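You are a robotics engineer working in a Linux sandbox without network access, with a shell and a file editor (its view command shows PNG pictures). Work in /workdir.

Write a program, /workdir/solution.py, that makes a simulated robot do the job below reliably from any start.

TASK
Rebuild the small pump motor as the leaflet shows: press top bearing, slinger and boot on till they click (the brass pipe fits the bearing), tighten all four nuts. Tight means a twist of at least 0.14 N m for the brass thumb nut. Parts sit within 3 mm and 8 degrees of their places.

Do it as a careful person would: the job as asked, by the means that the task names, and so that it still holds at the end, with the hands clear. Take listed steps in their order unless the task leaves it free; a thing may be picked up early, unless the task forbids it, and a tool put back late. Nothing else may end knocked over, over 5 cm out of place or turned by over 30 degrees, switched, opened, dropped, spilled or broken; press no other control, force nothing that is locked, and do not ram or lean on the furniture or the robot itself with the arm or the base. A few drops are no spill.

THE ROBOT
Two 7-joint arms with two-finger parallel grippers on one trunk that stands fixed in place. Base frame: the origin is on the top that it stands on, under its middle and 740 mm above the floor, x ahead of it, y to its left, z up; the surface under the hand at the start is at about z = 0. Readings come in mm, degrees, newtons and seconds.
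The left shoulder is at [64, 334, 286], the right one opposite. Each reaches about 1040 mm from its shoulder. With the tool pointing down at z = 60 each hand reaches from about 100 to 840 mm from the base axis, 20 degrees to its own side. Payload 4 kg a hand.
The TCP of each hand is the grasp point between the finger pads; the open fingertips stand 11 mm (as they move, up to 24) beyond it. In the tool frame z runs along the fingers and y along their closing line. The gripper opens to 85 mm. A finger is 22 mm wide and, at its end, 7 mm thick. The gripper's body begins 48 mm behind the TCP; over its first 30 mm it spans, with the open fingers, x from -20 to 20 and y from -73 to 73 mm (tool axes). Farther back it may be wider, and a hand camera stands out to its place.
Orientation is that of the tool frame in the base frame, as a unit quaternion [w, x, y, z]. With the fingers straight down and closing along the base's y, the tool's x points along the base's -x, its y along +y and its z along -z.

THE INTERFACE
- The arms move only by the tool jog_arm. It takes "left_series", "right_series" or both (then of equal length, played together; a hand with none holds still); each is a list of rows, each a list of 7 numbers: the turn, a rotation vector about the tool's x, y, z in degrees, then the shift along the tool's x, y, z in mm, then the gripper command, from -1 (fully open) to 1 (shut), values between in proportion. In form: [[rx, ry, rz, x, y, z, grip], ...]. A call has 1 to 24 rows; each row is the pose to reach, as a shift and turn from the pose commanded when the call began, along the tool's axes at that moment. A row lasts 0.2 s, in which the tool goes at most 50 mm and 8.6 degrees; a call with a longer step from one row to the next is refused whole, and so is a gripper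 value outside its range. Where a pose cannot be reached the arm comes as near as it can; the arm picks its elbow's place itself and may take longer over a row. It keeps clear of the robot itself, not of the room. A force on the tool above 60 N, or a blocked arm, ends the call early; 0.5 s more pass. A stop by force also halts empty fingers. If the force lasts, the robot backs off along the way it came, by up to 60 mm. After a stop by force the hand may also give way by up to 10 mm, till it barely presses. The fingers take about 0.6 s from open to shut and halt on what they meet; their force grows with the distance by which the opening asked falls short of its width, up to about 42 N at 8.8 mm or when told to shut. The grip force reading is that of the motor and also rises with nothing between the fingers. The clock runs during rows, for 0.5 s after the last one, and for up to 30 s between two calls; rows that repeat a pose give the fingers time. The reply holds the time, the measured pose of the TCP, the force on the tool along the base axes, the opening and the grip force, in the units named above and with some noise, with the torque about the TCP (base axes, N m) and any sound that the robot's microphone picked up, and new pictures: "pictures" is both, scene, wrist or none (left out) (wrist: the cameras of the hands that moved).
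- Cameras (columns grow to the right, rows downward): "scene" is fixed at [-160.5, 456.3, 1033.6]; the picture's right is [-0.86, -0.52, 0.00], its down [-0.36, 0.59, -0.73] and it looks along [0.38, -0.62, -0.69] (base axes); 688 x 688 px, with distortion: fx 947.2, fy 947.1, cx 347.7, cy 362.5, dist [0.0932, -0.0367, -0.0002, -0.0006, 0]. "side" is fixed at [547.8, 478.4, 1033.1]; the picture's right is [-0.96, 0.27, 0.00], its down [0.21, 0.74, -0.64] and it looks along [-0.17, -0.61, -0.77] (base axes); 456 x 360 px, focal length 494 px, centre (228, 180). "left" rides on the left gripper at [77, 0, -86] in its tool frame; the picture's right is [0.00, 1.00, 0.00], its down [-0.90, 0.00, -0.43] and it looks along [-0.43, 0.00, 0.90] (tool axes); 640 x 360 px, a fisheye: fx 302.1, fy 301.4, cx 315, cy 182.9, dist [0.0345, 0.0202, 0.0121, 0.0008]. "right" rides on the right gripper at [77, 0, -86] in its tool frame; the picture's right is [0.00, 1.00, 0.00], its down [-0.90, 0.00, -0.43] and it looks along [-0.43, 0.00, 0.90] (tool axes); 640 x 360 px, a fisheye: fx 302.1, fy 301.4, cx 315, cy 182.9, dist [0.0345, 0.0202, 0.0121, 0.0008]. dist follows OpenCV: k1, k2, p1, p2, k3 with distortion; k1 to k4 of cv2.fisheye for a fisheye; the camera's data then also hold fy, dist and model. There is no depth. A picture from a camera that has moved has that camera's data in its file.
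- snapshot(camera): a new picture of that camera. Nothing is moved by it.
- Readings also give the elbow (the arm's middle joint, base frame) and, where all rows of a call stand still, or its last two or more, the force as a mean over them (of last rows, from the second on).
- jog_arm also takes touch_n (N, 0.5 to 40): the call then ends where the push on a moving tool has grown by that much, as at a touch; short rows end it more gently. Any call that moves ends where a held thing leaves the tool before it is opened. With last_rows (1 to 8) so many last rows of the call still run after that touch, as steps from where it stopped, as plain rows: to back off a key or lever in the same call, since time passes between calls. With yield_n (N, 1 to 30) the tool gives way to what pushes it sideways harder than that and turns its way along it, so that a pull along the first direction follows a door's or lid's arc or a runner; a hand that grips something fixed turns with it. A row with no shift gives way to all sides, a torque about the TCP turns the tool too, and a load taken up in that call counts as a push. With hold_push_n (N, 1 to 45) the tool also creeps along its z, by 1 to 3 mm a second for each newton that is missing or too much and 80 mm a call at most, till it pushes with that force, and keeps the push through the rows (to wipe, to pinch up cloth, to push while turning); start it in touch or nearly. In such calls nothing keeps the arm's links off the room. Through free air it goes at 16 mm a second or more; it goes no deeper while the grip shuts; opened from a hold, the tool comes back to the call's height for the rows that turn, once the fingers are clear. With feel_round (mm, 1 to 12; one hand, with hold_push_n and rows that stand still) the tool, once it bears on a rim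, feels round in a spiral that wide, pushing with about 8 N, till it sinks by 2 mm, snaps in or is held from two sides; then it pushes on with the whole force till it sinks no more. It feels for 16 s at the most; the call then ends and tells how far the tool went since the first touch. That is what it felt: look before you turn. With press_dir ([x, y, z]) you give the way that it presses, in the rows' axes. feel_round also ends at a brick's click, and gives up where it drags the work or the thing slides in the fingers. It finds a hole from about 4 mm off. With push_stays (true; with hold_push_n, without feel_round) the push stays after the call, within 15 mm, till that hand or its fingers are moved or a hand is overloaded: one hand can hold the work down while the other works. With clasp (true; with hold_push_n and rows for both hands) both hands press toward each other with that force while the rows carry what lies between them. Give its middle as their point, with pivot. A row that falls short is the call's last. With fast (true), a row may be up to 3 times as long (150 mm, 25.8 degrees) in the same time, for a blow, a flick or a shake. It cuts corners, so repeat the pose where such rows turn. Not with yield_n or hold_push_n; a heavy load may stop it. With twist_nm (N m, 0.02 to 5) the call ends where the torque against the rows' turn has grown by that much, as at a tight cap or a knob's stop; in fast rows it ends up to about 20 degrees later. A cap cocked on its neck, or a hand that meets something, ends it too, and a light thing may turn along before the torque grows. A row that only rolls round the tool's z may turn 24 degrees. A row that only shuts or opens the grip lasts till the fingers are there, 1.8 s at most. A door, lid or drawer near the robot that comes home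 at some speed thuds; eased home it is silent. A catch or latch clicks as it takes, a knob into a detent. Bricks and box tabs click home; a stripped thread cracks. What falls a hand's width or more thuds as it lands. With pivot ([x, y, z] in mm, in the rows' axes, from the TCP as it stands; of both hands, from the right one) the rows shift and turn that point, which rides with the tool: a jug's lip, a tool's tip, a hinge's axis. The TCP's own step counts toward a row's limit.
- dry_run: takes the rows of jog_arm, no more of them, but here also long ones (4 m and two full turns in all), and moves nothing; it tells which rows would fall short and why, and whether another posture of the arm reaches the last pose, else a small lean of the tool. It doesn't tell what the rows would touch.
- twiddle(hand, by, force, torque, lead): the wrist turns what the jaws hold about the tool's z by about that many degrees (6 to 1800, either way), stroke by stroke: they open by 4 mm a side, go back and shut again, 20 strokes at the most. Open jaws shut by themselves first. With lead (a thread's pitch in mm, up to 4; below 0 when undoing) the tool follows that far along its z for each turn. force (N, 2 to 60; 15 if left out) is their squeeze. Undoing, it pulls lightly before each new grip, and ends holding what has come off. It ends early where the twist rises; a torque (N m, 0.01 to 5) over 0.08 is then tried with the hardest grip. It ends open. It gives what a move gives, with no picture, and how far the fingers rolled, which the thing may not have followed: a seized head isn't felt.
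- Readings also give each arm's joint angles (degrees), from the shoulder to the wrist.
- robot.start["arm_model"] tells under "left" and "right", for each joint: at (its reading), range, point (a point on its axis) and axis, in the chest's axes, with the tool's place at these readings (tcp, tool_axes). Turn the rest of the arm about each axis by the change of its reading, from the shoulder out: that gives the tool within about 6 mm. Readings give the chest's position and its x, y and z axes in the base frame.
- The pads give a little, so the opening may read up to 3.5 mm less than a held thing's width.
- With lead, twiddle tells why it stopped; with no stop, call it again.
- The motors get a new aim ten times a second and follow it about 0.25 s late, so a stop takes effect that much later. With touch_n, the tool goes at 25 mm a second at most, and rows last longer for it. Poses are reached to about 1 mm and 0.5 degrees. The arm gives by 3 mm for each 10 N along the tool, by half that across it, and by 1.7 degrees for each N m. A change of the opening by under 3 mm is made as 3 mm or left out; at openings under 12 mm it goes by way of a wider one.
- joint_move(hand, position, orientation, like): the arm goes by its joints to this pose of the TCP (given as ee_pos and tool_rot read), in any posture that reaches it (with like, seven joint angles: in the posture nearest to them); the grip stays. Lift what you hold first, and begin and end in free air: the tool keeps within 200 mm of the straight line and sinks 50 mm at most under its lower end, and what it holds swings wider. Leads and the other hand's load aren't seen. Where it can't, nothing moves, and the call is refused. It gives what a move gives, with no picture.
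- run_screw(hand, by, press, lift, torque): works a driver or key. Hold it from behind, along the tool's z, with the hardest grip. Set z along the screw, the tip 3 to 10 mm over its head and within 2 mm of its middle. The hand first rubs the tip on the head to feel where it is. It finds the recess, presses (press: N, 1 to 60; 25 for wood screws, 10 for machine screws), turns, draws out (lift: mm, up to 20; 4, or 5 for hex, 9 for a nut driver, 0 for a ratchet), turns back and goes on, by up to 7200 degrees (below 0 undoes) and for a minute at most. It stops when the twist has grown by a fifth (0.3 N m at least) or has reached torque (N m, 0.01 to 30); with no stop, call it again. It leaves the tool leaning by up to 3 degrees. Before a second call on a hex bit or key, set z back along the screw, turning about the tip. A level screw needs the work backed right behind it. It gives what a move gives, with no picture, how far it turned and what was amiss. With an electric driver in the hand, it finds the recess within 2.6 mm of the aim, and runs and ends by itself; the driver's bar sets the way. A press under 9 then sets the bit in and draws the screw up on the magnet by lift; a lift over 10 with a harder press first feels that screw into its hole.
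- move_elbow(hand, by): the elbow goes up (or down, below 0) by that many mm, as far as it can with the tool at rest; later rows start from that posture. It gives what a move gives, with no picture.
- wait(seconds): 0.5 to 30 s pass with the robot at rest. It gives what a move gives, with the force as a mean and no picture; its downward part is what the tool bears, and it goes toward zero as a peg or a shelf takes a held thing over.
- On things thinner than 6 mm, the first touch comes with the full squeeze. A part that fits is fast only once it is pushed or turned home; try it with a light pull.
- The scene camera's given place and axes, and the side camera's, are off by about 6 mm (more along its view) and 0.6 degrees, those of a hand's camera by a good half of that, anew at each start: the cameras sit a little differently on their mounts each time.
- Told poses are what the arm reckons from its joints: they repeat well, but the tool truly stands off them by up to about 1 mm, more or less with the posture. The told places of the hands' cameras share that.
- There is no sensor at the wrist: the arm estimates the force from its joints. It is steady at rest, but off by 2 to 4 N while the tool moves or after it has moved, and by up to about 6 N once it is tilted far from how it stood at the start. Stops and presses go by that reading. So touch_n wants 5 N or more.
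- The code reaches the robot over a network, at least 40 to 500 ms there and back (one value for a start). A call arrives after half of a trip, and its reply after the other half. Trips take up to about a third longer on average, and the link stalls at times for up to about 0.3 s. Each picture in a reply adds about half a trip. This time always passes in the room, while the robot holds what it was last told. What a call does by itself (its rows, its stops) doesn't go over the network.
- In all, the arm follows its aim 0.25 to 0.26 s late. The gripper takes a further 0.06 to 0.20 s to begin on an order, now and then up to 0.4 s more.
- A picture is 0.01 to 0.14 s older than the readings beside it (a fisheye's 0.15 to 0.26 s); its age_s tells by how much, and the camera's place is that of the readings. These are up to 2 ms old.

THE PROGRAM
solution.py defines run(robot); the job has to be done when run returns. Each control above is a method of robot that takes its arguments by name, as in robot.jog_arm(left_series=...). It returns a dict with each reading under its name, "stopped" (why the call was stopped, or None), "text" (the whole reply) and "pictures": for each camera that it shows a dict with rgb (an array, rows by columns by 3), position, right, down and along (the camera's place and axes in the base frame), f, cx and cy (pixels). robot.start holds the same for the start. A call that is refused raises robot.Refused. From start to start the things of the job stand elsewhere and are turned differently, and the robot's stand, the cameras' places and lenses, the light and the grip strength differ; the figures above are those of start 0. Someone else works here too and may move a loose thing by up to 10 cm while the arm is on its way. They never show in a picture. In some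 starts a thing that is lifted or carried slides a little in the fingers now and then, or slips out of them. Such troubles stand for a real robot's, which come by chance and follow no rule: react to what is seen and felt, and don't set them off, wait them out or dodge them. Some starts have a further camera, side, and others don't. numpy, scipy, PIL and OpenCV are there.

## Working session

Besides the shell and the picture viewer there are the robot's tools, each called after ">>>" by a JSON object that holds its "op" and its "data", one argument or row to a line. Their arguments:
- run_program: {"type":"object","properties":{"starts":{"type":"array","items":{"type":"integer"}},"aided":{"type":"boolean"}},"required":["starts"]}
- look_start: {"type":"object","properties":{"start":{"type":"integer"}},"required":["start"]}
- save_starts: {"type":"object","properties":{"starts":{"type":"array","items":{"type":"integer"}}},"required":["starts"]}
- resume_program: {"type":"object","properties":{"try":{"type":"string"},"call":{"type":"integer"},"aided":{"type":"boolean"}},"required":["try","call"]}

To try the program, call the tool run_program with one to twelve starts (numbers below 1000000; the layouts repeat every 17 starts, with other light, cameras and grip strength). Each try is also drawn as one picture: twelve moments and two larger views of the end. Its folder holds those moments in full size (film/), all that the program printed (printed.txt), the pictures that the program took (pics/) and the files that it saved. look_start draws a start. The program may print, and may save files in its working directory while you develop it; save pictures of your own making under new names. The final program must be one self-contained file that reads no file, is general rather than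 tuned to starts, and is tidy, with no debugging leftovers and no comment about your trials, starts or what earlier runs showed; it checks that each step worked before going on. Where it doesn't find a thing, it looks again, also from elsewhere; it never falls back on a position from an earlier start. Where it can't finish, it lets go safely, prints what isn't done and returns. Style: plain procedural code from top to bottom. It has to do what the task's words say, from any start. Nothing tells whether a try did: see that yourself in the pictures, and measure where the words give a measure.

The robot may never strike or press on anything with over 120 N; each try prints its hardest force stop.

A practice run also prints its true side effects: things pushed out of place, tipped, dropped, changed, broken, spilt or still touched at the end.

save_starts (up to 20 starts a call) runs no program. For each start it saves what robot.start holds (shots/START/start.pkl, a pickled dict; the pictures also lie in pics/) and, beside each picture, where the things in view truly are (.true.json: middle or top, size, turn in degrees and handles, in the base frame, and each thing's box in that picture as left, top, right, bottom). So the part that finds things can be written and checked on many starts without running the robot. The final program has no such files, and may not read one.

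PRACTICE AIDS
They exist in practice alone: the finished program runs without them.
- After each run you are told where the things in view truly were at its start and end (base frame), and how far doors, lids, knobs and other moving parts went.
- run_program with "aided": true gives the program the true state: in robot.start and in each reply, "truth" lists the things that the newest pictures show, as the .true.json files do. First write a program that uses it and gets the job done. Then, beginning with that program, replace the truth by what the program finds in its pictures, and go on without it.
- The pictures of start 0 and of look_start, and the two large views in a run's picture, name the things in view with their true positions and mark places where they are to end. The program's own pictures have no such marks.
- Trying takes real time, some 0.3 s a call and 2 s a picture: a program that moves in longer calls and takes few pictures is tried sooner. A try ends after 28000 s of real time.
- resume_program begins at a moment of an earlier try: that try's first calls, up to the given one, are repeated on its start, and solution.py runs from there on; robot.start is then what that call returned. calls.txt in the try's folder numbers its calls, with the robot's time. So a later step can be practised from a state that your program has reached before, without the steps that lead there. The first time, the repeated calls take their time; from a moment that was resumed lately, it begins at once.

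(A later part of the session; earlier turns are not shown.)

View /workdir/v/a.png

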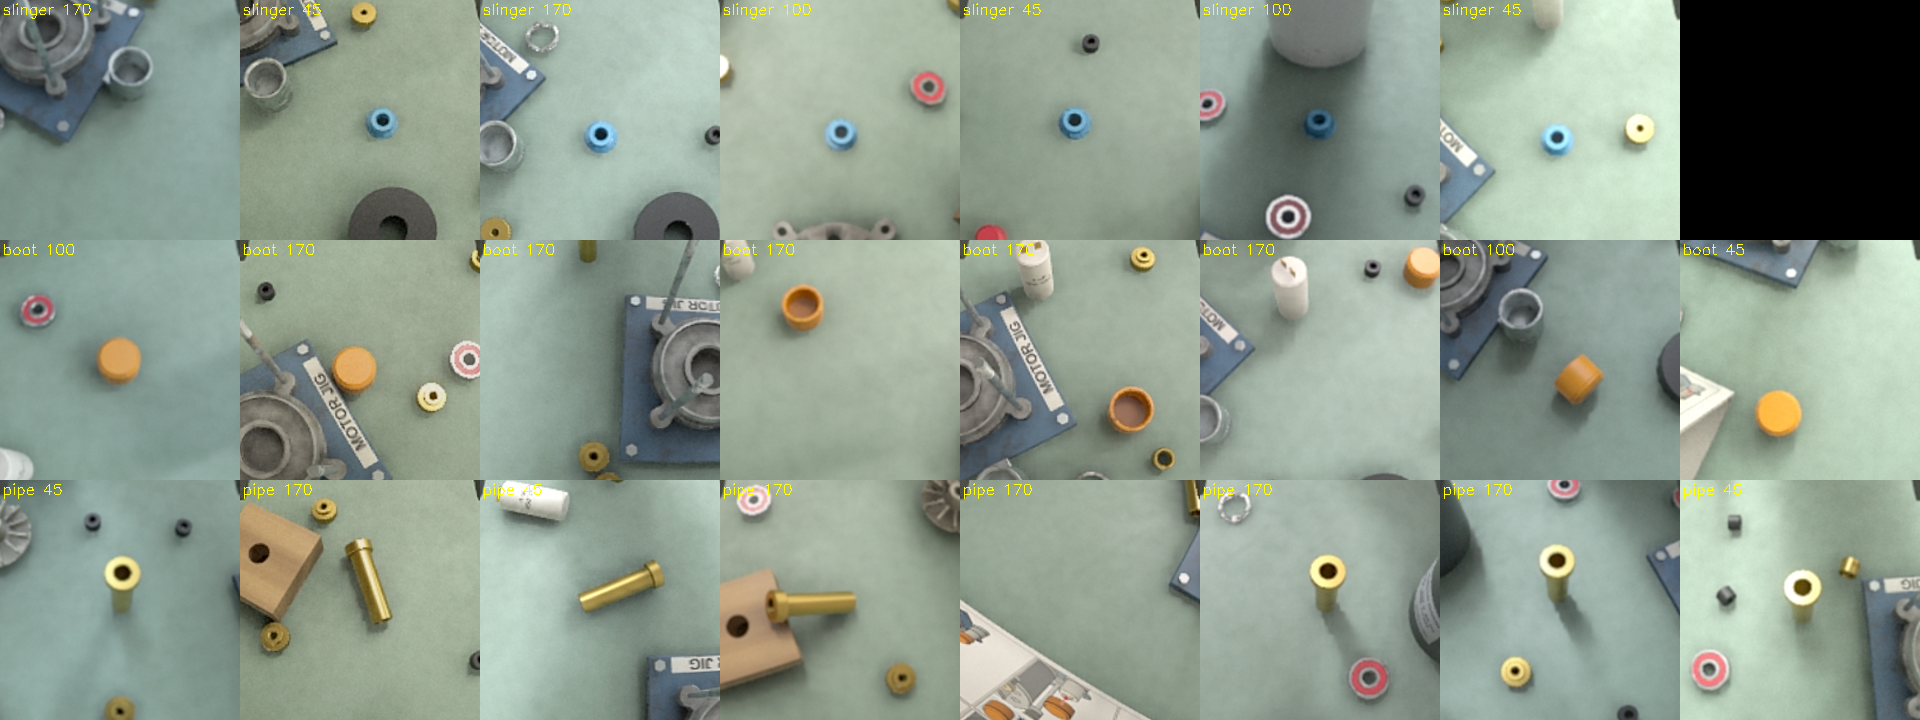

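```bash
cd /workdir; ls dev dev/src; wc -l dev/src/*; cat dev/build.py; cat dev/src/10_head.py dev/src/12_dbg.py dev/src/15_parts.py dev/src/20_geom.py dev/src/25_hand.py
```

```text
dev:
base.py
build.py
cal007.pkl
drops.pkl
drops.py
e1.py
e2.py
e3.py
e4.py
e5.py
e6.py
exp1.py
exp2.py
fake.py
fit0.py
fit1.py
kin.py
lg.sh
m0.py
old_main.py
src
state007.pkl
sub.py
t1.py
t10.py
t11.py
t12.py
t13.py
t14.py
t15.py
t16.py
t17.py
t18.py
t2.py
t3.py
t4.py
t5.py
t6.py
t7.py
t7b.py
t8.py
t9.py
tr.sh
u.py
v.py

dev/src:
10_head.py
12_dbg.py
15_parts.py
20_geom.py
25_hand.py
30_edges.py
35_jig.py
40_find.py
45_room.py
50_arm.py
55_survey.py
60_pick.py
70_fit.py
90_main.py
   19 dev/src/10_head.py
   43 dev/src/12_dbg.py
   49 dev/src/15_parts.py
   95 dev/src/20_geom.py
   36 dev/src/25_hand.py
  116 dev/src/30_edges.py
   70 dev/src/35_jig.py
  161 dev/src/40_find.py
   82 dev/src/45_room.py
  211 dev/src/50_arm.py
   77 dev/src/55_survey.py
  235 dev/src/60_pick.py
  154 dev/src/70_fit.py
  180 dev/src/90_main.py
 1528 total
#!/usr/bin/env python3
# build.py [final] | [resume RUNFOLDER STEP]
import sys,glob,re,base64,zlib,ast
final='final' in sys.argv
src=''.join(open(f).read() for f in sorted(glob.glob('/workdir/dev/src/*.py')) if not(final and 'dbg' in f))
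if final:
    src=''.join(l for l in src.splitlines(True) if not l.rstrip().endswith('#DBG') and not l.strip().startswith('log('))
else:
    state='None'
    if 'resume' in sys.argv:
        d,step=sys.argv[2:4]
        state=repr(base64.b64encode(zlib.compress(open(f'{d}/state_{step}.pkl','rb').read())).decode())
        n=re.findall(r'=== step %s after call (\d+)'%step,open(d+'/log.txt').read())[-1]
        print('resume',d,'call',n); src+=f'\nFIRST={step!r}\nCALLS[0]={n}\n'
    last=[a[5:] for a in sys.argv if a.startswith('last=')]
    src+=f'\nSTATE={state}\nLAST={last[0] if last else 99}\n'
if not final: src+='''
_run = run
def run(robot):
    try: _run(robot)
    except Done: pass
'''
if final: src=src.replace('\n         survey(find_jig())','\n        survey(find_jig())')
ast.parse(src); open('/workdir/solution.py','w').write(src); print(len(src.splitlines()),'lines')
"""Rebuilds the small pump motor on its jig, in the order of the leaflet.

The right hand does the work and finds everything with its own camera; the left hand is parked.
Lengths are in mm and angles in degrees. A hand pose is [x, y, z, heading, lean]: the heading is
the direction in which the hand's camera sticks out, the lean tips the wrist toward that side.
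"""
import functools
import heapq
import itertools
import math
from types import SimpleNamespace

import cv2
import numpy as np
from scipy.spatial.transform import Rotation

# What is known about the robot and the bench while the program runs.
S = SimpleNamespace()

import time, pickle, base64, zlib
np.set_printoptions(suppress=True, precision=1, linewidth=200)
T0 = time.time(); LOG = open('log.txt', 'w'); CALLS = [0]; PICS = [0]; TAG = ['']
def log(*a):
    print('[%d %.0f/%.0f]' % (CALLS[0], S.reply.get('time_s', 0), time.time() - T0), *[round(float(x), 2) if isinstance(x, (float, np.floating)) else x for x in a], file=LOG, flush=True)
def note(control, arguments):
    CALLS[0] += 1; r = S.reply
    extra = [k + (': %s' % (v,) if v is not None and v is not True else '') for k, v in r.items() if not k.startswith(('left_', 'right_', 'chest', 'text', 'time_s', 'pictures', 'stopped', 'truth', 'arm_model', 'right joints'))]
    extra += ['TEXT ' + l for l in r.get('text', '').splitlines() if l.strip() and not l.startswith(('left_', 'right_', 'chest', 'time_s', 'right joints', 'left joints', 'stopped')) and not any(l[:12] in e for e in extra)]
    opts = {k: v for k, v in arguments.items() if k not in ('right_series', 'left_series', 'pictures', 'position', 'orientation', 'like', 'hand')}
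    if 'right_ee_pos' in r:
        log('   ', control[:5], opts or '', np.r_[tool()[0], here()[3:]], 'w', r['right_width'], 'g%.0f' % r['right_grip_force'], 'F', np.array(r['right_ft_force']), (r['stopped'] or '').replace('the force on the tool changed by as much as was asked','TOUCH').replace('(right hand)','').split('; the commanded')[0], *extra)
    else: log('   ', control, opts, *extra)
    watch_truth()
def keep(picture):
    PICS[0] += 1; tcp, R = tool()
    pickle.dump(dict(picture, tcp=tcp, R=R, width=opening(), tag=TAG[0], mount=S.mount, held=S.held, jig=getattr(S, 'jig', None), jig_yaw=getattr(S, 'jig_yaw', 0), truth=S.reply.get('truth')), open('p%03d.pkl' % PICS[0], 'wb'))
    log('    picture', PICS[0], TAG[0])
def checkpoint(step, name):
    TAG[0] = str(step)
    pickle.dump({k: v for k, v in vars(S).items() if k not in ('robot', 'reply', 'dbg', 'cams')}, open('state_%s.pkl' % step, 'wb'))
    log('=== step', step, 'after call', CALLS[0], name)
    if step >= LAST: S.heights = None; del STEPS[1:]; raise Done
def restore(steps):
    if STATE:
        vars(S).update(pickle.loads(zlib.decompress(base64.b64decode(STATE)))); del steps[:int(FIRST)]
    return bool(STATE)
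SEEN = []
class Done(Exception): pass
def watch_truth():
    for t in S.reply.get('truth') or []:
        c = np.array(t['centre'])
        if S.held and S.held.kind in t['name'] and np.linalg.norm(c - held_foot()) < t['size'][2] / 2 + 25: continue
        if not any(n == t['name'] and np.linalg.norm(c - o) < 2.5 and abs(k - t['tilt']) < 3 for n, o, k in SEEN):
            if sum(n == t['name'] for n, o, k in SEEN) >= max([v for k, v in COUNTS.items() if k in t['name']] + [1]) - ('nut' in t['name']):
                log('    TRUTH', t['name'], t['centre'], 'yaw', t['yaw'], 'tilt', t['tilt'], t['foot_top_z'])
            SEEN.append((t['name'], c, t['tilt']))
def versus_truth():
    tcp, R = tool(); h = S.held
    for t in S.reply.get('truth') or []:
        mid = tcp + R @ (h.foot + h.axes[:, 2] * t['size'][2] / 2)
        if h.kind in t['name'] and np.linalg.norm(t['centre'] - mid) < 30:
            log('    held truly off by', (t['centre'] - mid) @ R, 'tilt', t['tilt'], 'told tilt', round(math.degrees(math.acos(min(1, (R @ h.axes)[2, 2]))), 1))

# The jig, in its own frame: x points away from its label, z up from the bench.
STUDS = [(35.35, 35.35), (35.35, -35.35), (-35.35, -35.35), (-35.35, 35.35)]
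STUD_TOP = 128.8
SHAFT_TOP = 160.
CUP = (0., 80.3)
PITCH = 0.8

# Colours relative to the green mat: the logs of brightness, red over green and blue over green,
# and how far each may stray.
COLOURS = {
    'mat': ((-0.3, 0, 0), (0.7, 0.05, 0.05)),
    'glare': ((0.5, 0.15, 0), (0.25, 0.08, 0.2)),
    'steel': ((-0.2, 0.15, 0.07), (0.7, 0.07, 0.07)),
    'cream': ((0.1, 0.18, 0.03), (0.4, 0.07, 0.07)),
    'black': ((-1.2, 0.09, 0.05), (0.7, 0.15, 0.15)),
    'red': ((-0.6, 1, 0.2), (0.9, 0.5, 0.14)),
    'copper': ((-1.1, 0.75, -0.4), (0.8, 0.3, 0.25)),
    'brass': ((-0.2, 0.27, -0.55), (0.8, 0.15, 0.35)),
    'blue': ((-0.2, -0.33, 0.32), (0.9, 0.2, 0.12)),
    'orange': ((0, 0.58, -0.8), (0.6, 0.25, 0.6)),
}

# The parts as upright tubes (inner radius, outer radius, foot, top, colour); the first is the plainest.
SHAPES = {
    'spring': [(11.8, 14.5, 2, 5.5, 'steel')],
    'bearing': [(8, 12.4, 0, 9, 'red'), (5, 8, 0, 9, None), (12.4, 15, 0, 9, None)],
    'stator': [(22, 32, 10, 63, 'copper'), (38.3, 41, 0, 80, 'black')],
    'rotor': [(0, 16.9, 48.5, 51, 'steel'), (12.7, 16.9, 48.5, 51, None), (0, 18.3, 21, 48.5, None),
              (0, 4.8, 0, 126, None), (0, 3.5, 126, 138, None)],
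    'fan': [(8.8, 30, 8.5, 10.5, 'cream'), (5, 8.8, 0, 28, 'cream')],
    'sleeve': [(5.3, 7.8, 0, 12, 'brass')],
    'bell': [(20, 41.3, 4, 12, 'steel'), (6.6, 20, 12, 32, 'steel')],
    'spacer': [(2.9, 7, 0, 10, 'black')],
    'nut': [(2.5, 10.7, 4, 13, 'brass')],
    'slinger': [(5, 8.5, 0, 11.4, 'blue'), (8.5, 12.5, 0, 2, 'blue')],
    'capacitor': [(0, 11.5, 54, 55.2, 'cream'), (0, 12.6, 0, 54, None)],
    'boot': [(0, 13.3, 19.8, 21.8, 'orange'), (0, 15.5, 0, 19.8, None)],
    'pipe': [(5.6, 10.4, 58, 64, 'brass'), (5.6, 7.6, 0, 58, None)],
}
COUNTS = {'bearing': 2, 'spacer': 4, 'nut': 4}

# Where each part is held: its radius there, the fingertips' height, and the height of what lies under them.
GRIPS = {
    'spring': (14.5, 3, 0), 'bearing': (15, 4, 0), 'stator': (41, 56, 0), 'rotor': (5, 102, 49),
    'fan': (8.8, 21.5, 19.5), 'sleeve': (7.8, 3, 0), 'bell': (20, 20, 15), 'spacer': (7, 2.5, 0),
    'nut': (10.7, 4.5, 0), 'slinger': (8.5, 3.5, 2), 'capacitor': (12.5, 36, 0), 'boot': (15.3, 6, 0),
    'pipe': (10.2, 48, 0),
}

# ---------------------------------------------------------------- geometry and cameras

def wrap(angle, period=360):
    return (angle + period / 2) % period - period / 2


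def unit(angle):
    return np.array([math.cos(math.radians(angle)), math.sin(math.radians(angle))])


def bearing_of(v):
    return math.degrees(math.atan2(v[1], v[0]))


def turn_about(axis, angle):
    x, y, z = axis
    k = np.array([[0, -z, y], [z, 0, -x], [-y, x, 0]])
    return np.eye(3) + math.sin(math.radians(angle)) * k + (1 - math.cos(math.radians(angle))) * k @ k


def turn_between(axes, other):
    return Rotation.from_matrix(axes.T @ other).as_rotvec(degrees=True)


def spin(angle):
    return turn_about((0, 0, 1), angle)


def tool_axes(heading, lean):
    return spin(heading) @ turn_about((0, 1, 0), lean) @ np.diag([1., -1, -1])


def disc_grid(radius, step):
    g = np.arange(-round(radius / step), round(radius / step) + 1) * step
    points = np.stack(np.meshgrid(g, g, [0.]), -1).reshape(-1, 3)
    return points[np.linalg.norm(points, axis=1) <= radius + 1e-6]


def project(cam, points):
    """The pixels at which points of the base frame show."""
    v = (np.asarray(points, float) - cam.eye) @ cam.axes.T
    k, r = cam.dist, np.hypot(v[..., 0], v[..., 1]) + 1e-9
    if cam.fisheye:
        t = np.minimum(np.arctan2(r, v[..., 2]), 1.5)
        t2 = t * t
        t = t * (1 + t2 * (k[0] + t2 * (k[1] + t2 * (k[2] + t2 * k[3]))))
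    else:
        t = r / np.maximum(v[..., 2], 1e-3)
        t2 = np.minimum(t * t, 1)
        t = t * (1 + t2 * (k[0] + t2 * k[1]))
    return cam.centre + cam.focal * v[..., :2] * (t / r)[..., None]


def sample(image, pixels):
    """The image at these pixels; zero outside of it."""
    flat = np.asarray(pixels, np.float32).reshape(-1, 2)
    padded = np.zeros((-(-len(flat) // 256) * 256 or 256, 2), np.float32)
    padded[:len(flat)] = flat
    values = cv2.remap(image, padded.reshape(-1, 256, 2), None, cv2.INTER_LINEAR)
    return values.reshape(len(padded), -1)[:len(flat)].reshape(pixels.shape[:-1] + image.shape[2:])


def mounted(cam, mount):
    """The camera with its mount's error (a shift and a turn in its own axes) taken out."""
    out = SimpleNamespace(**vars(cam))
    out.eye = cam.told_eye + mount[:3] @ cam.told_axes
    out.axes = Rotation.from_rotvec(mount[3:6], degrees=True).as_matrix() @ cam.told_axes
    return out


def read_picture(picture):
    """A picture with its camera, its edge directions and its colours relative to the green mat."""
    u, _, vt = np.linalg.svd(np.array([picture['right'], picture['down'], picture['along']], float))
    cam = SimpleNamespace(
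        told_eye=np.array(picture['position'], float), told_axes=u @ vt,
        focal=np.array([picture['f'], picture.get('fy', picture['f'])]),
        centre=np.array([picture['cx'], picture['cy']]), dist=picture.get('dist', [0] * 5),
        fisheye=picture.get('model') == 'fisheye',
        likes={}, image=cv2.GaussianBlur(np.asarray(picture['rgb'], np.float32), (0, 0), 0.6))
    cam.rgb = picture['rgb']  #DBG
    cam.clear = np.zeros(cam.image.shape[:2], np.float32)
    cam.clear[3:-3, 3:-3] = 1
    logs = np.log(cam.image + 4)
    cam.image = np.sqrt(128 * cam.image + 500) * 2
    cam.image += cv2.GaussianBlur(cam.image - cam.image.mean(2, keepdims=True), (0, 0), 0.7) * 1.5
    dx, dy = (cv2.Sobel(cam.image, -1, a, 1 - a, scale=1 / 8) for a in (1, 0))
    cam.tensor = np.dstack([(dx * dx).sum(2), (dx * dy).sum(2), (dy * dy).sum(2)])
    tone = np.dstack([logs[..., 1], logs[..., 0] - logs[..., 1], logs[..., 2] - logs[..., 1]])
    some = tone[::3, ::3].reshape(-1, 3)
    green = some[(some[:, 1] + some[:, 2] < -0.2) & (some[:, 1:].max(1) < -0.02) & (some[:, 0] > 3.8)]
    mat = np.median(green, 0) if len(green) > 200 else np.float32([4.9, -0.16, -0.14])
    cam.tone = np.clip(tone - mat, np.float32([-9, -9, -1.1]), np.float32([9, 1.4, 9]))
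    return mounted(cam, np.zeros(6))


# ---------------------------------------------------------------- the shape of the hand

def fingertip(width):
    """How far the fingertips stand beyond the TCP at this opening."""
    return math.sqrt(57.15 ** 2 - (width / 2 - 5.3) ** 2) - 32.7


def finger_boxes(width):
    """Boxes (x, y and z ranges in the tool frame) round the finger on the +y side."""
    t, h = fingertip(width), width / 2
    return [(-11, 11, h, h + 7.5, t - 10, t), (-11, 11, h, h + 10, t - 22, t - 10),
            (-11, 11, h, h + 13, t - 38, t - 22), (-20, 20, h - 3, h + 26, t - 50, t - 38),
            (-20, 20, h / 2, h + 31, t - 75, t - 50)]


def box_points(box, step):
    sides = [np.linspace(box[i], box[i + 1], math.ceil((box[i + 1] - box[i]) / step) + 1) for i in (0, 2, 4)]
    return np.stack(np.meshgrid(*sides), -1).reshape(-1, 3)


def blank_out(cam, points):
    """Marks what lies behind these points (a convex body) as unseen."""
    hull = cv2.convexHull(np.clip(project(cam, points), -2000, 2000).round().astype(np.int32))
    cv2.fillConvexPoly(cam.clear, hull, 0)
    cv2.polylines(cam.clear, [hull], True, 0, 2)


def hand_view(picture, tcp, axes, width):
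    """A picture of the hand's camera, with the fingers blanked out."""
    cam = mounted(read_picture(picture), S.mount)
    cam.tcp, cam.tool = tcp, axes
    for box in finger_boxes(width):
        for side in (1, -1):
            blank_out(cam, box_points(box, 20) * [1, side, 1] @ axes.T + tcp)
    return cam
```

```bash
cd /workdir; cat dev/src/30_edges.py dev/src/35_jig.py
```

```text
# ---------------------------------------------------------------- fitting outlines to edges

def circle(x, y, z, r, count=None):
    """Points on a level circle, each followed by its tangent."""
    count = count or int(np.clip(4 * r, 20, 64))
    a = (np.arange(count) + 0.5) * 2 * np.pi / count
    return np.stack([x + r * np.cos(a), y + r * np.sin(a), z + 0 * a, -np.sin(a), np.cos(a), 0 * a], 1)


def segment(a, b, count):
    a, b = np.array(a, float), np.array(b, float)
    along = a + (b - a) * (np.arange(count)[:, None] + 0.5) / count
    return np.hstack([along, np.tile((b - a) / np.linalg.norm(b - a), (count, 1))])


def flanks(x, y, r, z0, z1, eye):
    """The two upright lines that bound a cylinder as it is seen from the eye."""
    d = eye[:2] - [x, y]
    if np.linalg.norm(d) < r + 20:
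        return np.zeros((0, 6))
    half = math.degrees(math.acos(r / np.linalg.norm(d)))
    feet = [[x, y] + r * unit(bearing_of(d) + side * half) for side in (1, -1)]
    return np.vstack([segment([*p, z0], [*p, z1], max(1, int((z1 - z0) / 3))) for p in feet])


def placed(edges, origin, axes):
    return np.hstack([edges[:, :3] @ axes.T + origin, edges[:, 3:] @ axes.T])


def hidden(points, eye, tubes, slack=0.35):
    """Which points lie behind tubes (inner radius, outer radius, foot, top) about the z axis."""
    d, out = eye - points, np.zeros(len(points), bool)
    d[:, 2] = np.maximum(d[:, 2], 1e-3)
    nearest = -(points[:, :2] * d[:, :2]).sum(1) / ((d[:, :2] ** 2).sum(1) + 1e-9)
    for inner, outer, z0, z1 in tubes:
        t0 = np.maximum((z0 + slack - points[:, 2]) / d[:, 2], 0)
        t1 = np.minimum((z1 - slack - points[:, 2]) / d[:, 2], 1)
        r = [np.linalg.norm(points[:, :2] + t[:, None] * d[:, :2], axis=1)
             for t in (t0, t1, np.clip(nearest, t0, np.maximum(t0, t1)))]
        out |= (t1 > t0) & (r[2] < outer - slack) & (np.maximum(r[0], r[1]) > (inner + slack if inner else -1))
    return out


def in_view(cam, edges):
    return edges[sample(cam.clear, project(cam, edges[:, :3])) > 0.9]


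def pixels_and_normals(cam, edges):
    pixels = project(cam, edges[:, :3])
    t = project(cam, edges[:, :3] + 0.1 * edges[:, 3:]) - pixels
    t /= np.linalg.norm(t, axis=1, keepdims=True) + 1e-9
    return pixels, np.stack([t[:, 1], -t[:, 0]], 1)


def shifted(cam, image, points, shifts):
    """The image at these points, for each small shift of them."""
    pixels = project(cam, points)
    slope = np.stack([project(cam, points + e) - pixels for e in np.eye(3)], -1)
    return sample(image, pixels + np.einsum('pij,sj->spi', slope, shifts))


def edge_score(cam, edges, shifts):
    """For each shift of the outline, how well it lies on edges of its own direction (up to 1)."""
    if not len(edges):
        return np.zeros(len(shifts))
    n, t = pixels_and_normals(cam, edges)[1], shifted(cam, cam.tensor, edges[:, :3], shifts)
    across = t[..., 0] * n[:, 0] ** 2 + 2 * t[..., 1] * n[:, 0] * n[:, 1] + t[..., 2] * n[:, 1] ** 2
    g = np.sqrt(np.maximum(across, 0)) - np.sqrt(np.maximum(t[..., 0] + t[..., 2] - across, 0))
    return (g / (np.abs(g) + 12)).mean(1)


def nearest_edges(cam, pixels, normals, reach):
    """The strongest edge near each pixel along its normal: where it lies, and its weight."""
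    s = np.arange(-math.ceil(2 * reach) - 3, math.ceil(2 * reach) + 4) * 0.5
    tangents = np.stack([-normals[:, 1], normals[:, 0]], 1)
    profile = sum(sample(cam.image, (pixels + k * tangents)[:, None] + s[:, None] * normals[:, None])
                  for k in (-1, 0, 1)) / 3
    g, s = np.linalg.norm(profile[:, 3:] - profile[:, :-3], axis=2), s[2:-3] + 0.25
    peaks = g[:, 1:-1] * (g[:, 1:-1] >= np.maximum(g[:, :-2], g[:, 2:]))
    i, rows = np.argmax(peaks * np.exp(-0.5 * (1.5 * s / reach) ** 2), 1), np.arange(len(g))
    a, b, c = g[rows, i], g[rows, i + 1], g[rows, i + 2]
    offset = s[i] + 0.25 * np.clip((a - c) / np.minimum(a - 2 * b + c, -1e-6), -1, 1)
    return pixels + offset[:, None] * normals, np.clip((peaks[rows, i] - 4) / 16, 0, 1)


def fit_edges(model, start, spread, reaches=(2.5, 2, 1.5), prior=None):
    """Fits model(x), a list of (camera, outline), to the pictures.

    Returns x and the share of the outline that lies on an edge.
    """
    x, spread = np.array(start, float), np.array(spread, float)
    prior = x.copy() if prior is None else np.array(prior, float)
    if sum(len(edges) for _, edges in model(x)) < 8:
        return x, 0.
    for reach in reaches:
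        found = []
        for cam, edges in model(x):
            pixels, normals = pixels_and_normals(cam, edges)
            found.append((normals, *nearest_edges(cam, pixels, normals, reach)))

        def misfit(x):
            return np.concatenate([((project(cam, edges[:, :3]) - at) * normals).sum(1)
                                   for (cam, edges), (normals, at, _) in zip(model(x), found)])

        strength, r0 = np.concatenate([f[2] for f in found]), misfit(x)
        slope = np.stack([(misfit(x + 0.01 * e) - r0) / 0.01 for e in np.eye(len(x))], 1)
        step = np.zeros(len(x))
        for k in range(6):
            w = strength / (1 + ((r0 + slope @ step) / max(0.4, reach / (2 + k))) ** 2)
            normal = slope.T @ (w[:, None] * slope) + np.diag(spread ** -2)
            step = -np.linalg.solve(normal, slope.T @ (w * r0) + (x - prior) / spread ** 2)
        x = x + step
    S.dbg = (model(x), found, np.sqrt(np.diag(np.linalg.inv(normal))))  #DBG
    return x, float(np.mean((np.abs(r0 + slope @ step) < 0.7) & (strength > 0.2)))


# ---------------------------------------------------------------- the jig

def jig_outline(eye):
    """The edges of the bare jig that show from the eye, in the jig's frame."""
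    edges = [segment((x, -45, 8), (x, 45, 8), 24) for x in (-64.1, -52.5)]
    edges += [circle(0, 0, 26.9, 15.25), circle(0, 0, 26.9, 19.6)]
    if eye[0] < 65:
        edges.append(segment((65.1, -58, 8), (65.1, 58, 8), 24))
    for side in (1, -1):
        edges.append(segment((-64, 45.1 * side, 8), (-52.5, 45.1 * side, 8), 5))
        edges += [circle(58 * end, 54 * side, 11.1, 3.85, 10) for end in (1, -1)]
        if eye[1] * side < 62:
            edges.append(segment((-60, 61.8 * side, 8), (60, 61.8 * side, 8), 24))
    edges += [stud_outline(x, y, 70, eye) for x, y in STUDS]
    return np.vstack(edges)


def stud_outline(x, y, foot, eye):
    tip = circle(x, y, STUD_TOP, 2.35, 16)
    away = (tip[:, :2] - [x, y]) @ unit(bearing_of([x, y] - eye[:2])) > 0.3
    return np.vstack([tip[away], flanks(x, y, 2.35, foot, STUD_TOP - 1, eye)])


def rough_jig(cams):
    """Looks for a blue square with a grey middle in green surroundings. Returns its place or None."""
    x, y = np.meshgrid(np.arange(100, 700, 3.), np.arange(-600, 400, 3.), indexing='ij')
    a, b = np.meshgrid(np.arange(-90, 91, 3.), np.arange(-90, 91, 3.))
    r, m = np.hypot(a, b), np.maximum(abs(a), abs(b))
    score = 0
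    for cam in cams:
        pixels = project(cam, np.dstack([x, y, 0 * x + 8]))
        tone, seen = sample(cam.tone, pixels), sample(cam.clear, pixels)
        blue = seen * (tone[..., 2] > 0.25) * (tone[..., 2] - tone[..., 1] > 0.35)
        green = seen * (np.abs(tone[..., 1:]).max(2) < 0.1)
        score = score + cv2.filter2D(blue, -1, ((m < 60) & (r > 44)) * 1. - (r < 38) - (m > 70))
        score = score + cv2.filter2D(green, -1, (m > 70) * 0.15 - (m < 60) * 0.5)
    best = np.unravel_index(score.argmax(), score.shape)
    log('rough jig', x[best], y[best], score[best])
    return np.array([x[best], y[best]]) if score[best] > 500 else None


def calibrate(cams, rough):
    """Fits the camera's mount and the jig's pose to views of the jig. Returns them and the fit's quality."""
    origin, shifts, outlines, found = np.array([*rough, 0]), disc_grid(22, 1), [], []
    for cam in cams:
        flat = jig_outline(cam.eye - origin)
        flat = flat[flat[:, 2] < 12]
        yaws = [np.median([f[1] for f in found])] if found else np.arange(-9, 10, 1.5)
        scores = np.array([edge_score(cam, in_view(cam, placed(flat, origin, spin(a))), shifts) for a in yaws])
        i, j = np.unravel_index(scores.argmax(), scores.shape)
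        found.append((origin + shifts[j], yaws[i]))
    slope = np.vstack([np.hstack([np.eye(2), -cam.told_axes[:, :2].T]) for cam in cams])
    guess = np.linalg.solve(slope.T @ slope + np.diag([0, 0, 0.01, 0.01, 0.01]),
                            slope.T @ np.concatenate([f[0][:2] for f in found]))
    origin, axes = np.array([*guess[:2], 0]), spin(found[0][1])
    for cam in cams:
        cam = mounted(cam, np.array([*guess[2:], 0, 0, 0]))
        edges = in_view(cam, placed(jig_outline((cam.eye - origin) @ axes), origin, axes))
        outlines.append(placed(edges, -origin @ axes, axes.T))

    def model(x):
        return [(mounted(cam, x[:6]), placed(edges, x[6:9], spin(x[9]))) for cam, edges in zip(cams, outlines)]

    start = np.array([*guess[2:], 0, 0, 0, *origin, found[0][1]])
    x, quality = fit_edges(model, start, [4, 4, 4, 0.4, 0.4, 0.4, 9, 9, 0.3, 3], (4, 3, 2.5, 2, 1.5, 1.5),
                           prior=np.r_[np.zeros(6), start[6:]])
    log('calibration', x, quality)
    return x[:6], x[6:9], x[9], quality
```

```bash
cd /workdir; cat dev/src/40_find.py dev/src/45_room.py
```

```text
# ---------------------------------------------------------------- finding the parts

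def likeness(cam, colour):
    """How much each pixel looks like that colour (0 to 1)."""
    if colour not in cam.likes:
        middle, spread = np.float32(COLOURS[colour])
        like = 1 / (1 + (((cam.tone - middle) / spread) ** 2).sum(-1) ** 2 / 4)
        cam.likes[colour] = np.maximum(like, 0.6 * likeness(cam, 'glare')) if colour == 'brass' else like
    return cam.likes[colour]


def radius_of(kind):
    return max(tube[1] for tube in SHAPES[kind])


def reach_of(kind):
    return 58 if kind == 'bell' else radius_of(kind)


def height_of(kind):
    return max(tube[3] for tube in SHAPES[kind])


def part_outline(kind, eye):
    """The edges of a part that show from the eye, in the part's frame."""
    tubes = [tube[:4] for tube in SHAPES[kind]]
    rims = {(r, z1) for inner, outer, _, z1 in tubes for r in (inner, outer) if r}
    rims |= {(outer, 0) for _, outer, z0, z1 in tubes if z0 == 0 and z1 > 8}
    edges = [circle(0, 0, z, r) for r, z in sorted(rims)]
    edges += [flanks(0, 0, outer, z0, z1, eye) for _, outer, z0, z1 in tubes if z1 - z0 > 15]
    edges = np.vstack(edges)
    return edges[~hidden(edges[:, :3], eye, tubes)]


def colour_score(cam, kind, origin, shifts):
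    """For each shift, how well the part's faces and the ground round it have the colours they should."""
    tubes, eye, scores = [tube[:4] for tube in SHAPES[kind]], cam.eye - origin, []
    faces = [([inner + share * (outer - inner) for share in (0.3, 0.7)], z1, colour)
             for inner, outer, _, z1, colour in SHAPES[kind] if colour]
    ground = [radius_of(kind) + 3] + [7] * (kind == 'spring')
    for radii, z, colour in faces + [(ground, 0, 'mat')]:
        points = np.vstack([circle(0, 0, z, r, 24)[:, :3] for r in radii])
        points = in_view(cam, points[~hidden(points, eye, tubes)] + origin)
        scores.append(shifted(cam, likeness(cam, colour), points, shifts).mean(1) if len(points) else 0 * shifts[:, 0])
    return np.mean(scores[:-1], 0) * (0.4 + 0.6 * scores[-1])


def view_weight(cam, points):
    """How well the camera sees these points: best from near, from above and clear of the fingers."""
    d = cam.eye - points
    return sample(cam.clear, project(cam, points)) * (d[..., 2] / (d * d).sum(-1) * 300) ** 4


def best_views(cams, kind, xy, count=4):
    rim = circle(*xy, SHAPES[kind][0][3], SHAPES[kind][0][1], 12)[:, :3]
    weights = [view_weight(cam, rim).min() for cam in cams]
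    return [cams[i] for i in np.argsort(weights)[::-1][:count] if weights[i] > 0.1 * max(weights)]


def examine(cams, kind, xy):
    """Fits a part that stands on the bench near xy. Returns its place and how sure that is (0 to 1)."""
    origin, cams = np.array([*xy, S.bench]), best_views(cams, kind, xy)
    if not cams:
        return np.array(xy), 0.
    shifts = disc_grid(4 + radius_of(kind) / 5, 0.7)
    edges = np.mean([edge_score(cam, in_view(cam, placed(part_outline(kind, cam.eye - origin), origin, np.eye(3))), shifts)
                     for cam in cams], 0)
    colours = np.mean([colour_score(cam, kind, origin, shifts) for cam in cams], 0)
    scores = (edges + 0.2 * (kind == 'spring')) * colours
    S.why = (round(float(edges[scores.argmax()]), 2), round(float(colours[scores.argmax()]), 2), len(cams))  #DBG
    return (origin + shifts[scores.argmax()])[:2], float(scores.max())


def candidates(cams, kind, ground, count):
    """The cells of a ground grid where the part's plainest face has its colour, with the mat round it."""
    inner, outer, _, z, colour = SHAPES[kind][0]
    points, step, rim = ground + [0, 0, z], ground[1, 0, 0] - ground[0, 0, 0], radius_of(kind)
    total, weight = 0, 0.02
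    for cam in cams:
        w = view_weight(cam, points)[..., None] ** 0.5
        likes = np.dstack([likeness(cam, colour) * (1 - likeness(cam, 'mat')), likeness(cam, 'mat')])
        total, weight = total + w * sample(likes, project(cam, points)), weight + w
    g = np.arange(-round((rim + 8) / step), round((rim + 8) / step) + 1) * step
    r = np.hypot(*np.meshgrid(g, g))
    face, around = (r >= inner) & (r <= outer), (r > rim + 2) & (r <= rim + 8)
    likes = np.float32(total / weight)
    face, around = (cv2.filter2D(likes[..., i], -1, ring / ring.sum(), borderType=cv2.BORDER_CONSTANT)
                    for i, ring in enumerate((face, around)))
    score = face * around ** (2 if kind == 'spacer' else 1)
    peaks = np.argwhere((score >= cv2.dilate(score, np.ones((9, 9)))) & (score > 0.03))
    return [ground[i, j, :2] for i, j in sorted(peaks, key=lambda p: -score[p[0], p[1]])[:count]]


def ground_grid(low, high, step=2.):
    x, y = np.meshgrid(np.arange(low[0], high[0], step), np.arange(low[1], high[1], step), indexing='ij')
    return np.dstack([x, y, 0 * x + S.bench])


def find_parts(cams, wanted, ground, others=()):
    """The best match for each wanted kind of part, so that no two of them or of the others overlap."""
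    rivals = {'nut', 'sleeve'} if {'nut', 'sleeve'} & set(wanted) else set()
    matches = [(*examine(cams, kind, xy), kind) for kind in sorted(set(wanted) | rivals)
               for xy in candidates(cams, kind, ground, wanted.count(kind) + 20)]
    wanted, taken, found = list(wanted), list(others), []
    for xy, sure, kind in sorted(matches, key=lambda m: -m[1] - (radius_of(m[2]) > 25)):
        part = SimpleNamespace(kind=kind, xy=xy, sure=sure, yaw=0., tight=False)
        if sure < 0.16 or np.abs(xy - S.jig[:2]).max() < 62 or any(
                np.linalg.norm(xy - p.xy) < radius_of(kind) + reach_of(p.kind) - 6 for p in taken):
            continue
        taken.append(part)
        if kind in wanted:
            wanted.remove(kind)
            found.append(part)
    return found


def ear_outline(yaw):
    rims = [circle(*(50 * unit(yaw + 45 + 90 * i)), 12, r) for i in range(4) for r in (2.9, 7.3)]
    rims = np.vstack(rims)
    return rims[np.hypot(rims[:, 0], rims[:, 1]) > 46]


def pinpoint(cam, part):
    """Measures a part on the bench from close by. Returns whether it is still about where it was."""
    xy, sure = examine([cam], part.kind, part.xy)
    log('pinpoint', part.kind, xy - part.xy, sure, S.why)
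    if sure < 0.17 and S.why[0] < 0.45:
        return False
    origin = np.array([*xy, S.bench])
    edges, yaw = part_outline(part.kind, cam.eye - origin), 0
    if part.kind == 'bell':
        yaw = max(range(90), key=lambda a: edge_score(
            cam, in_view(cam, placed(ear_outline(a), origin, np.eye(3))), disc_grid(1, 1)).max())
        edges = np.vstack([edges, ear_outline(yaw)])
    edges = placed(in_view(cam, placed(edges, origin, np.eye(3))), -origin, np.eye(3))
    x, share = fit_edges(lambda x: [(cam, placed(edges, origin + [x[0], x[1], 0], spin(x[2])))], [0, 0, 0],
                         [1, 1, 1 if part.kind == 'bell' else 0.01])
    log('   fit', x, share)
    part.xy = xy + x[:2]
    if part.kind == 'bell':
        part.yaw = yaw + x[2]
    return True


def nameplate(cams, xy):
    """Which way the stator's nameplate faces, by how much that is in doubt, and how well each side was seen."""
    angles = np.arange(360)
    normals = np.array([[*unit(a), 0] for a in angles])
    foot, contrast, weight = normals * 41.3 + [*xy, S.bench], 0, 1e-6
    for cam in cams:
        pixels = project(cam, foot + np.array([[[0, 0, z]] for z in (27, 33, 39, 45, 51, 67, 70, 73)]))
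        light, d = sample(cam.tone, pixels)[..., 0], cam.eye - foot - [0, 0, 40]
        facing = (d * normals).sum(1) / (d * d).sum(1) * 300
        w = np.maximum(facing - 0.12, 0) ** 2 * sample(cam.clear, pixels).min(0)
        contrast, weight = contrast + w * (np.median(light[:5], 0) - light[5:].mean(0)), weight + w
    seen = np.minimum(weight / 0.02, 1)
    evidence = seen * (np.clip(contrast / weight, 0, 0.6) - 0.3)
    scores = np.array([evidence[np.abs(wrap(angles - a)) <= 42].sum() for a in angles])
    likely = wrap(angles[scores > scores.max() - 0.6] - scores.argmax())
    return scores.argmax() + likely.mean(), np.ptp(likely) + 360 * (scores.max() < 4), seen

# ---------------------------------------------------------------- room for the hand

CELL = 2.
LEVELS = np.r_[0:20:4, 20:160:5, 160:400:20]
BODY = [(-20, 20, 0, 68, -95, -48), (38, 99, 0, 18, -125, -81), (-58, -30, 0, 20, -118, -82), (35, 80, 0, 46, -170, -135)]


def map_bench(cams):
    """Maps the heights of all that isn't a loose part: what the mat was never seen through is solid."""
    ground = ground_grid(S.jig[:2] + [-480, -560], S.jig[:2] + [420, 340], CELL)
    bare = [cv2.morphologyEx(np.float32(likeness(cam, 'mat') > 0.5) * cam.clear, cv2.MORPH_OPEN, np.ones((3, 3)))
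            for cam in cams]
    heights = np.full(ground.shape[:2], 110, np.float32)
    for z in (80, 60, 45, 30, 20, 10, 1):
        for cam, mat in zip(cams, bare):
            heights[sample(mat, project(cam, ground + [0, 0, z])) > 0.5] = z - 1
    wall = np.argmax((heights == 0).sum(0) > 60)
    S.corner = ground[0, 0, :2]
    for part in S.loose:
        draw_disc(heights, part.xy, reach_of(part.kind) + 5, 0)
    x, y = np.moveaxis((ground - S.jig) @ spin(S.jig_yaw), 2, 0)[:2]
    heights[(abs(x) < 80) & (y > -75) & (y < 105)] = 0
    heights = cv2.morphologyEx(heights, cv2.MORPH_OPEN, np.ones((3, 3)))
    heights[(abs(x) < 65) & (abs(y) < 62)] = 8
    heights[np.hypot(abs(x) - 58, abs(y) - 54) < 5] = 12
    ahead = ground[:, 0, 0] > S.jig[0] + 120
    solid = heights[ahead] > 0
    heights[ahead] = solid * (np.cumsum(solid, 0) * CELL * 1.8 + 4)
    heights[:, :wall] = 999
    draw_disc(heights, S.base, 50, 999)
    S.heights, S.wall = heights, ground[0, wall, 1]


def draw_disc(heights, xy, radius, height):
    x, y = ((np.asarray(xy) - S.corner) / CELL * 16).round().astype(int).tolist()
    cv2.circle(heights, (y, x), int(radius / CELL * 16), float(height), -1, shift=4)


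def free_room(but=(), finished=False, margin=0):
    """For each level, how far each cell is from anything that rises above it.

    Some loose parts may be left out, the rest given a margin, and the motor taken as finished.
    """
    heights, fitted = S.heights.copy(), SHAPES if finished else S.fitted
    discs = [(p.xy, reach_of(p.kind) + margin, height_of(p.kind) + 8 * (p.kind == 'capacitor'))
             for p in S.loose if not any(p is other for other in but)]
    discs += [(on_jig(*stud)[:2], 11 if 'bell' in fitted else 3, 138 if 'nut' in fitted else 131) for stud in STUDS]
    discs += [(S.jig[:2], 42, 132 if 'bell' in fitted else 103 if 'stator' in fitted else 31),
              (S.jig[:2], 15, (SHAFT_TOP + 32 * (S.pipe is not None)) * ('rotor' in fitted)),
              (on_jig(*CUP)[:2], 16, 84 if 'capacitor' in fitted else 32)]
    for xy, radius, height in discs:
        disc = np.zeros_like(heights)
        draw_disc(disc, xy, radius, height)
        heights = np.maximum(heights, disc)
    return np.array([cv2.distanceTransform(np.uint8(heights <= level), cv2.DIST_L2, 5) for level in LEVELS]) * CELL - 1


def gap(room, points, below=3):
    """The least level distance from these points to anything that rises to within `below` of them."""
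    level = np.maximum(np.searchsorted(LEVELS, points[:, 2] - S.bench - below, 'right') - 1, 0)
    cells = np.clip(((points[:, :2] - S.corner) / CELL).round().astype(int), 0, np.array(room.shape[1:]) - 1)
    return room[level, cells[:, 0], cells[:, 1]].min()


@functools.lru_cache(None)
def hand_points(width):
    """Points on the fingers, and on the rest of the hand and the wrist, in the tool frame."""
    fingers, body = (np.vstack([box_points(box, step) * [1, side, 1] for box in boxes for side in (1, -1)])
                     for boxes, step in ((finger_boxes(width), 8), (BODY, 12)))
    wrist = [circle(0, 0, z, 38 if z > -170 else 45, 24)[:, :3] for z in range(-99, -340, -20)]
    return fingers, np.vstack([body, *wrist])


def hand_gap(room, tcp, axes, width):
    """How much room the hand has to spare; its body is given 4 mm more than its fingers."""
    fingers, body = (points @ axes.T + tcp for points in hand_points(round(width)))
    return min(gap(room, fingers), gap(room, body, 6) - 4, body[:, 2].min() - 12)


def on_jig(x, y, z=0):
    return S.jig + spin(S.jig_yaw) @ [x, y, z]
```

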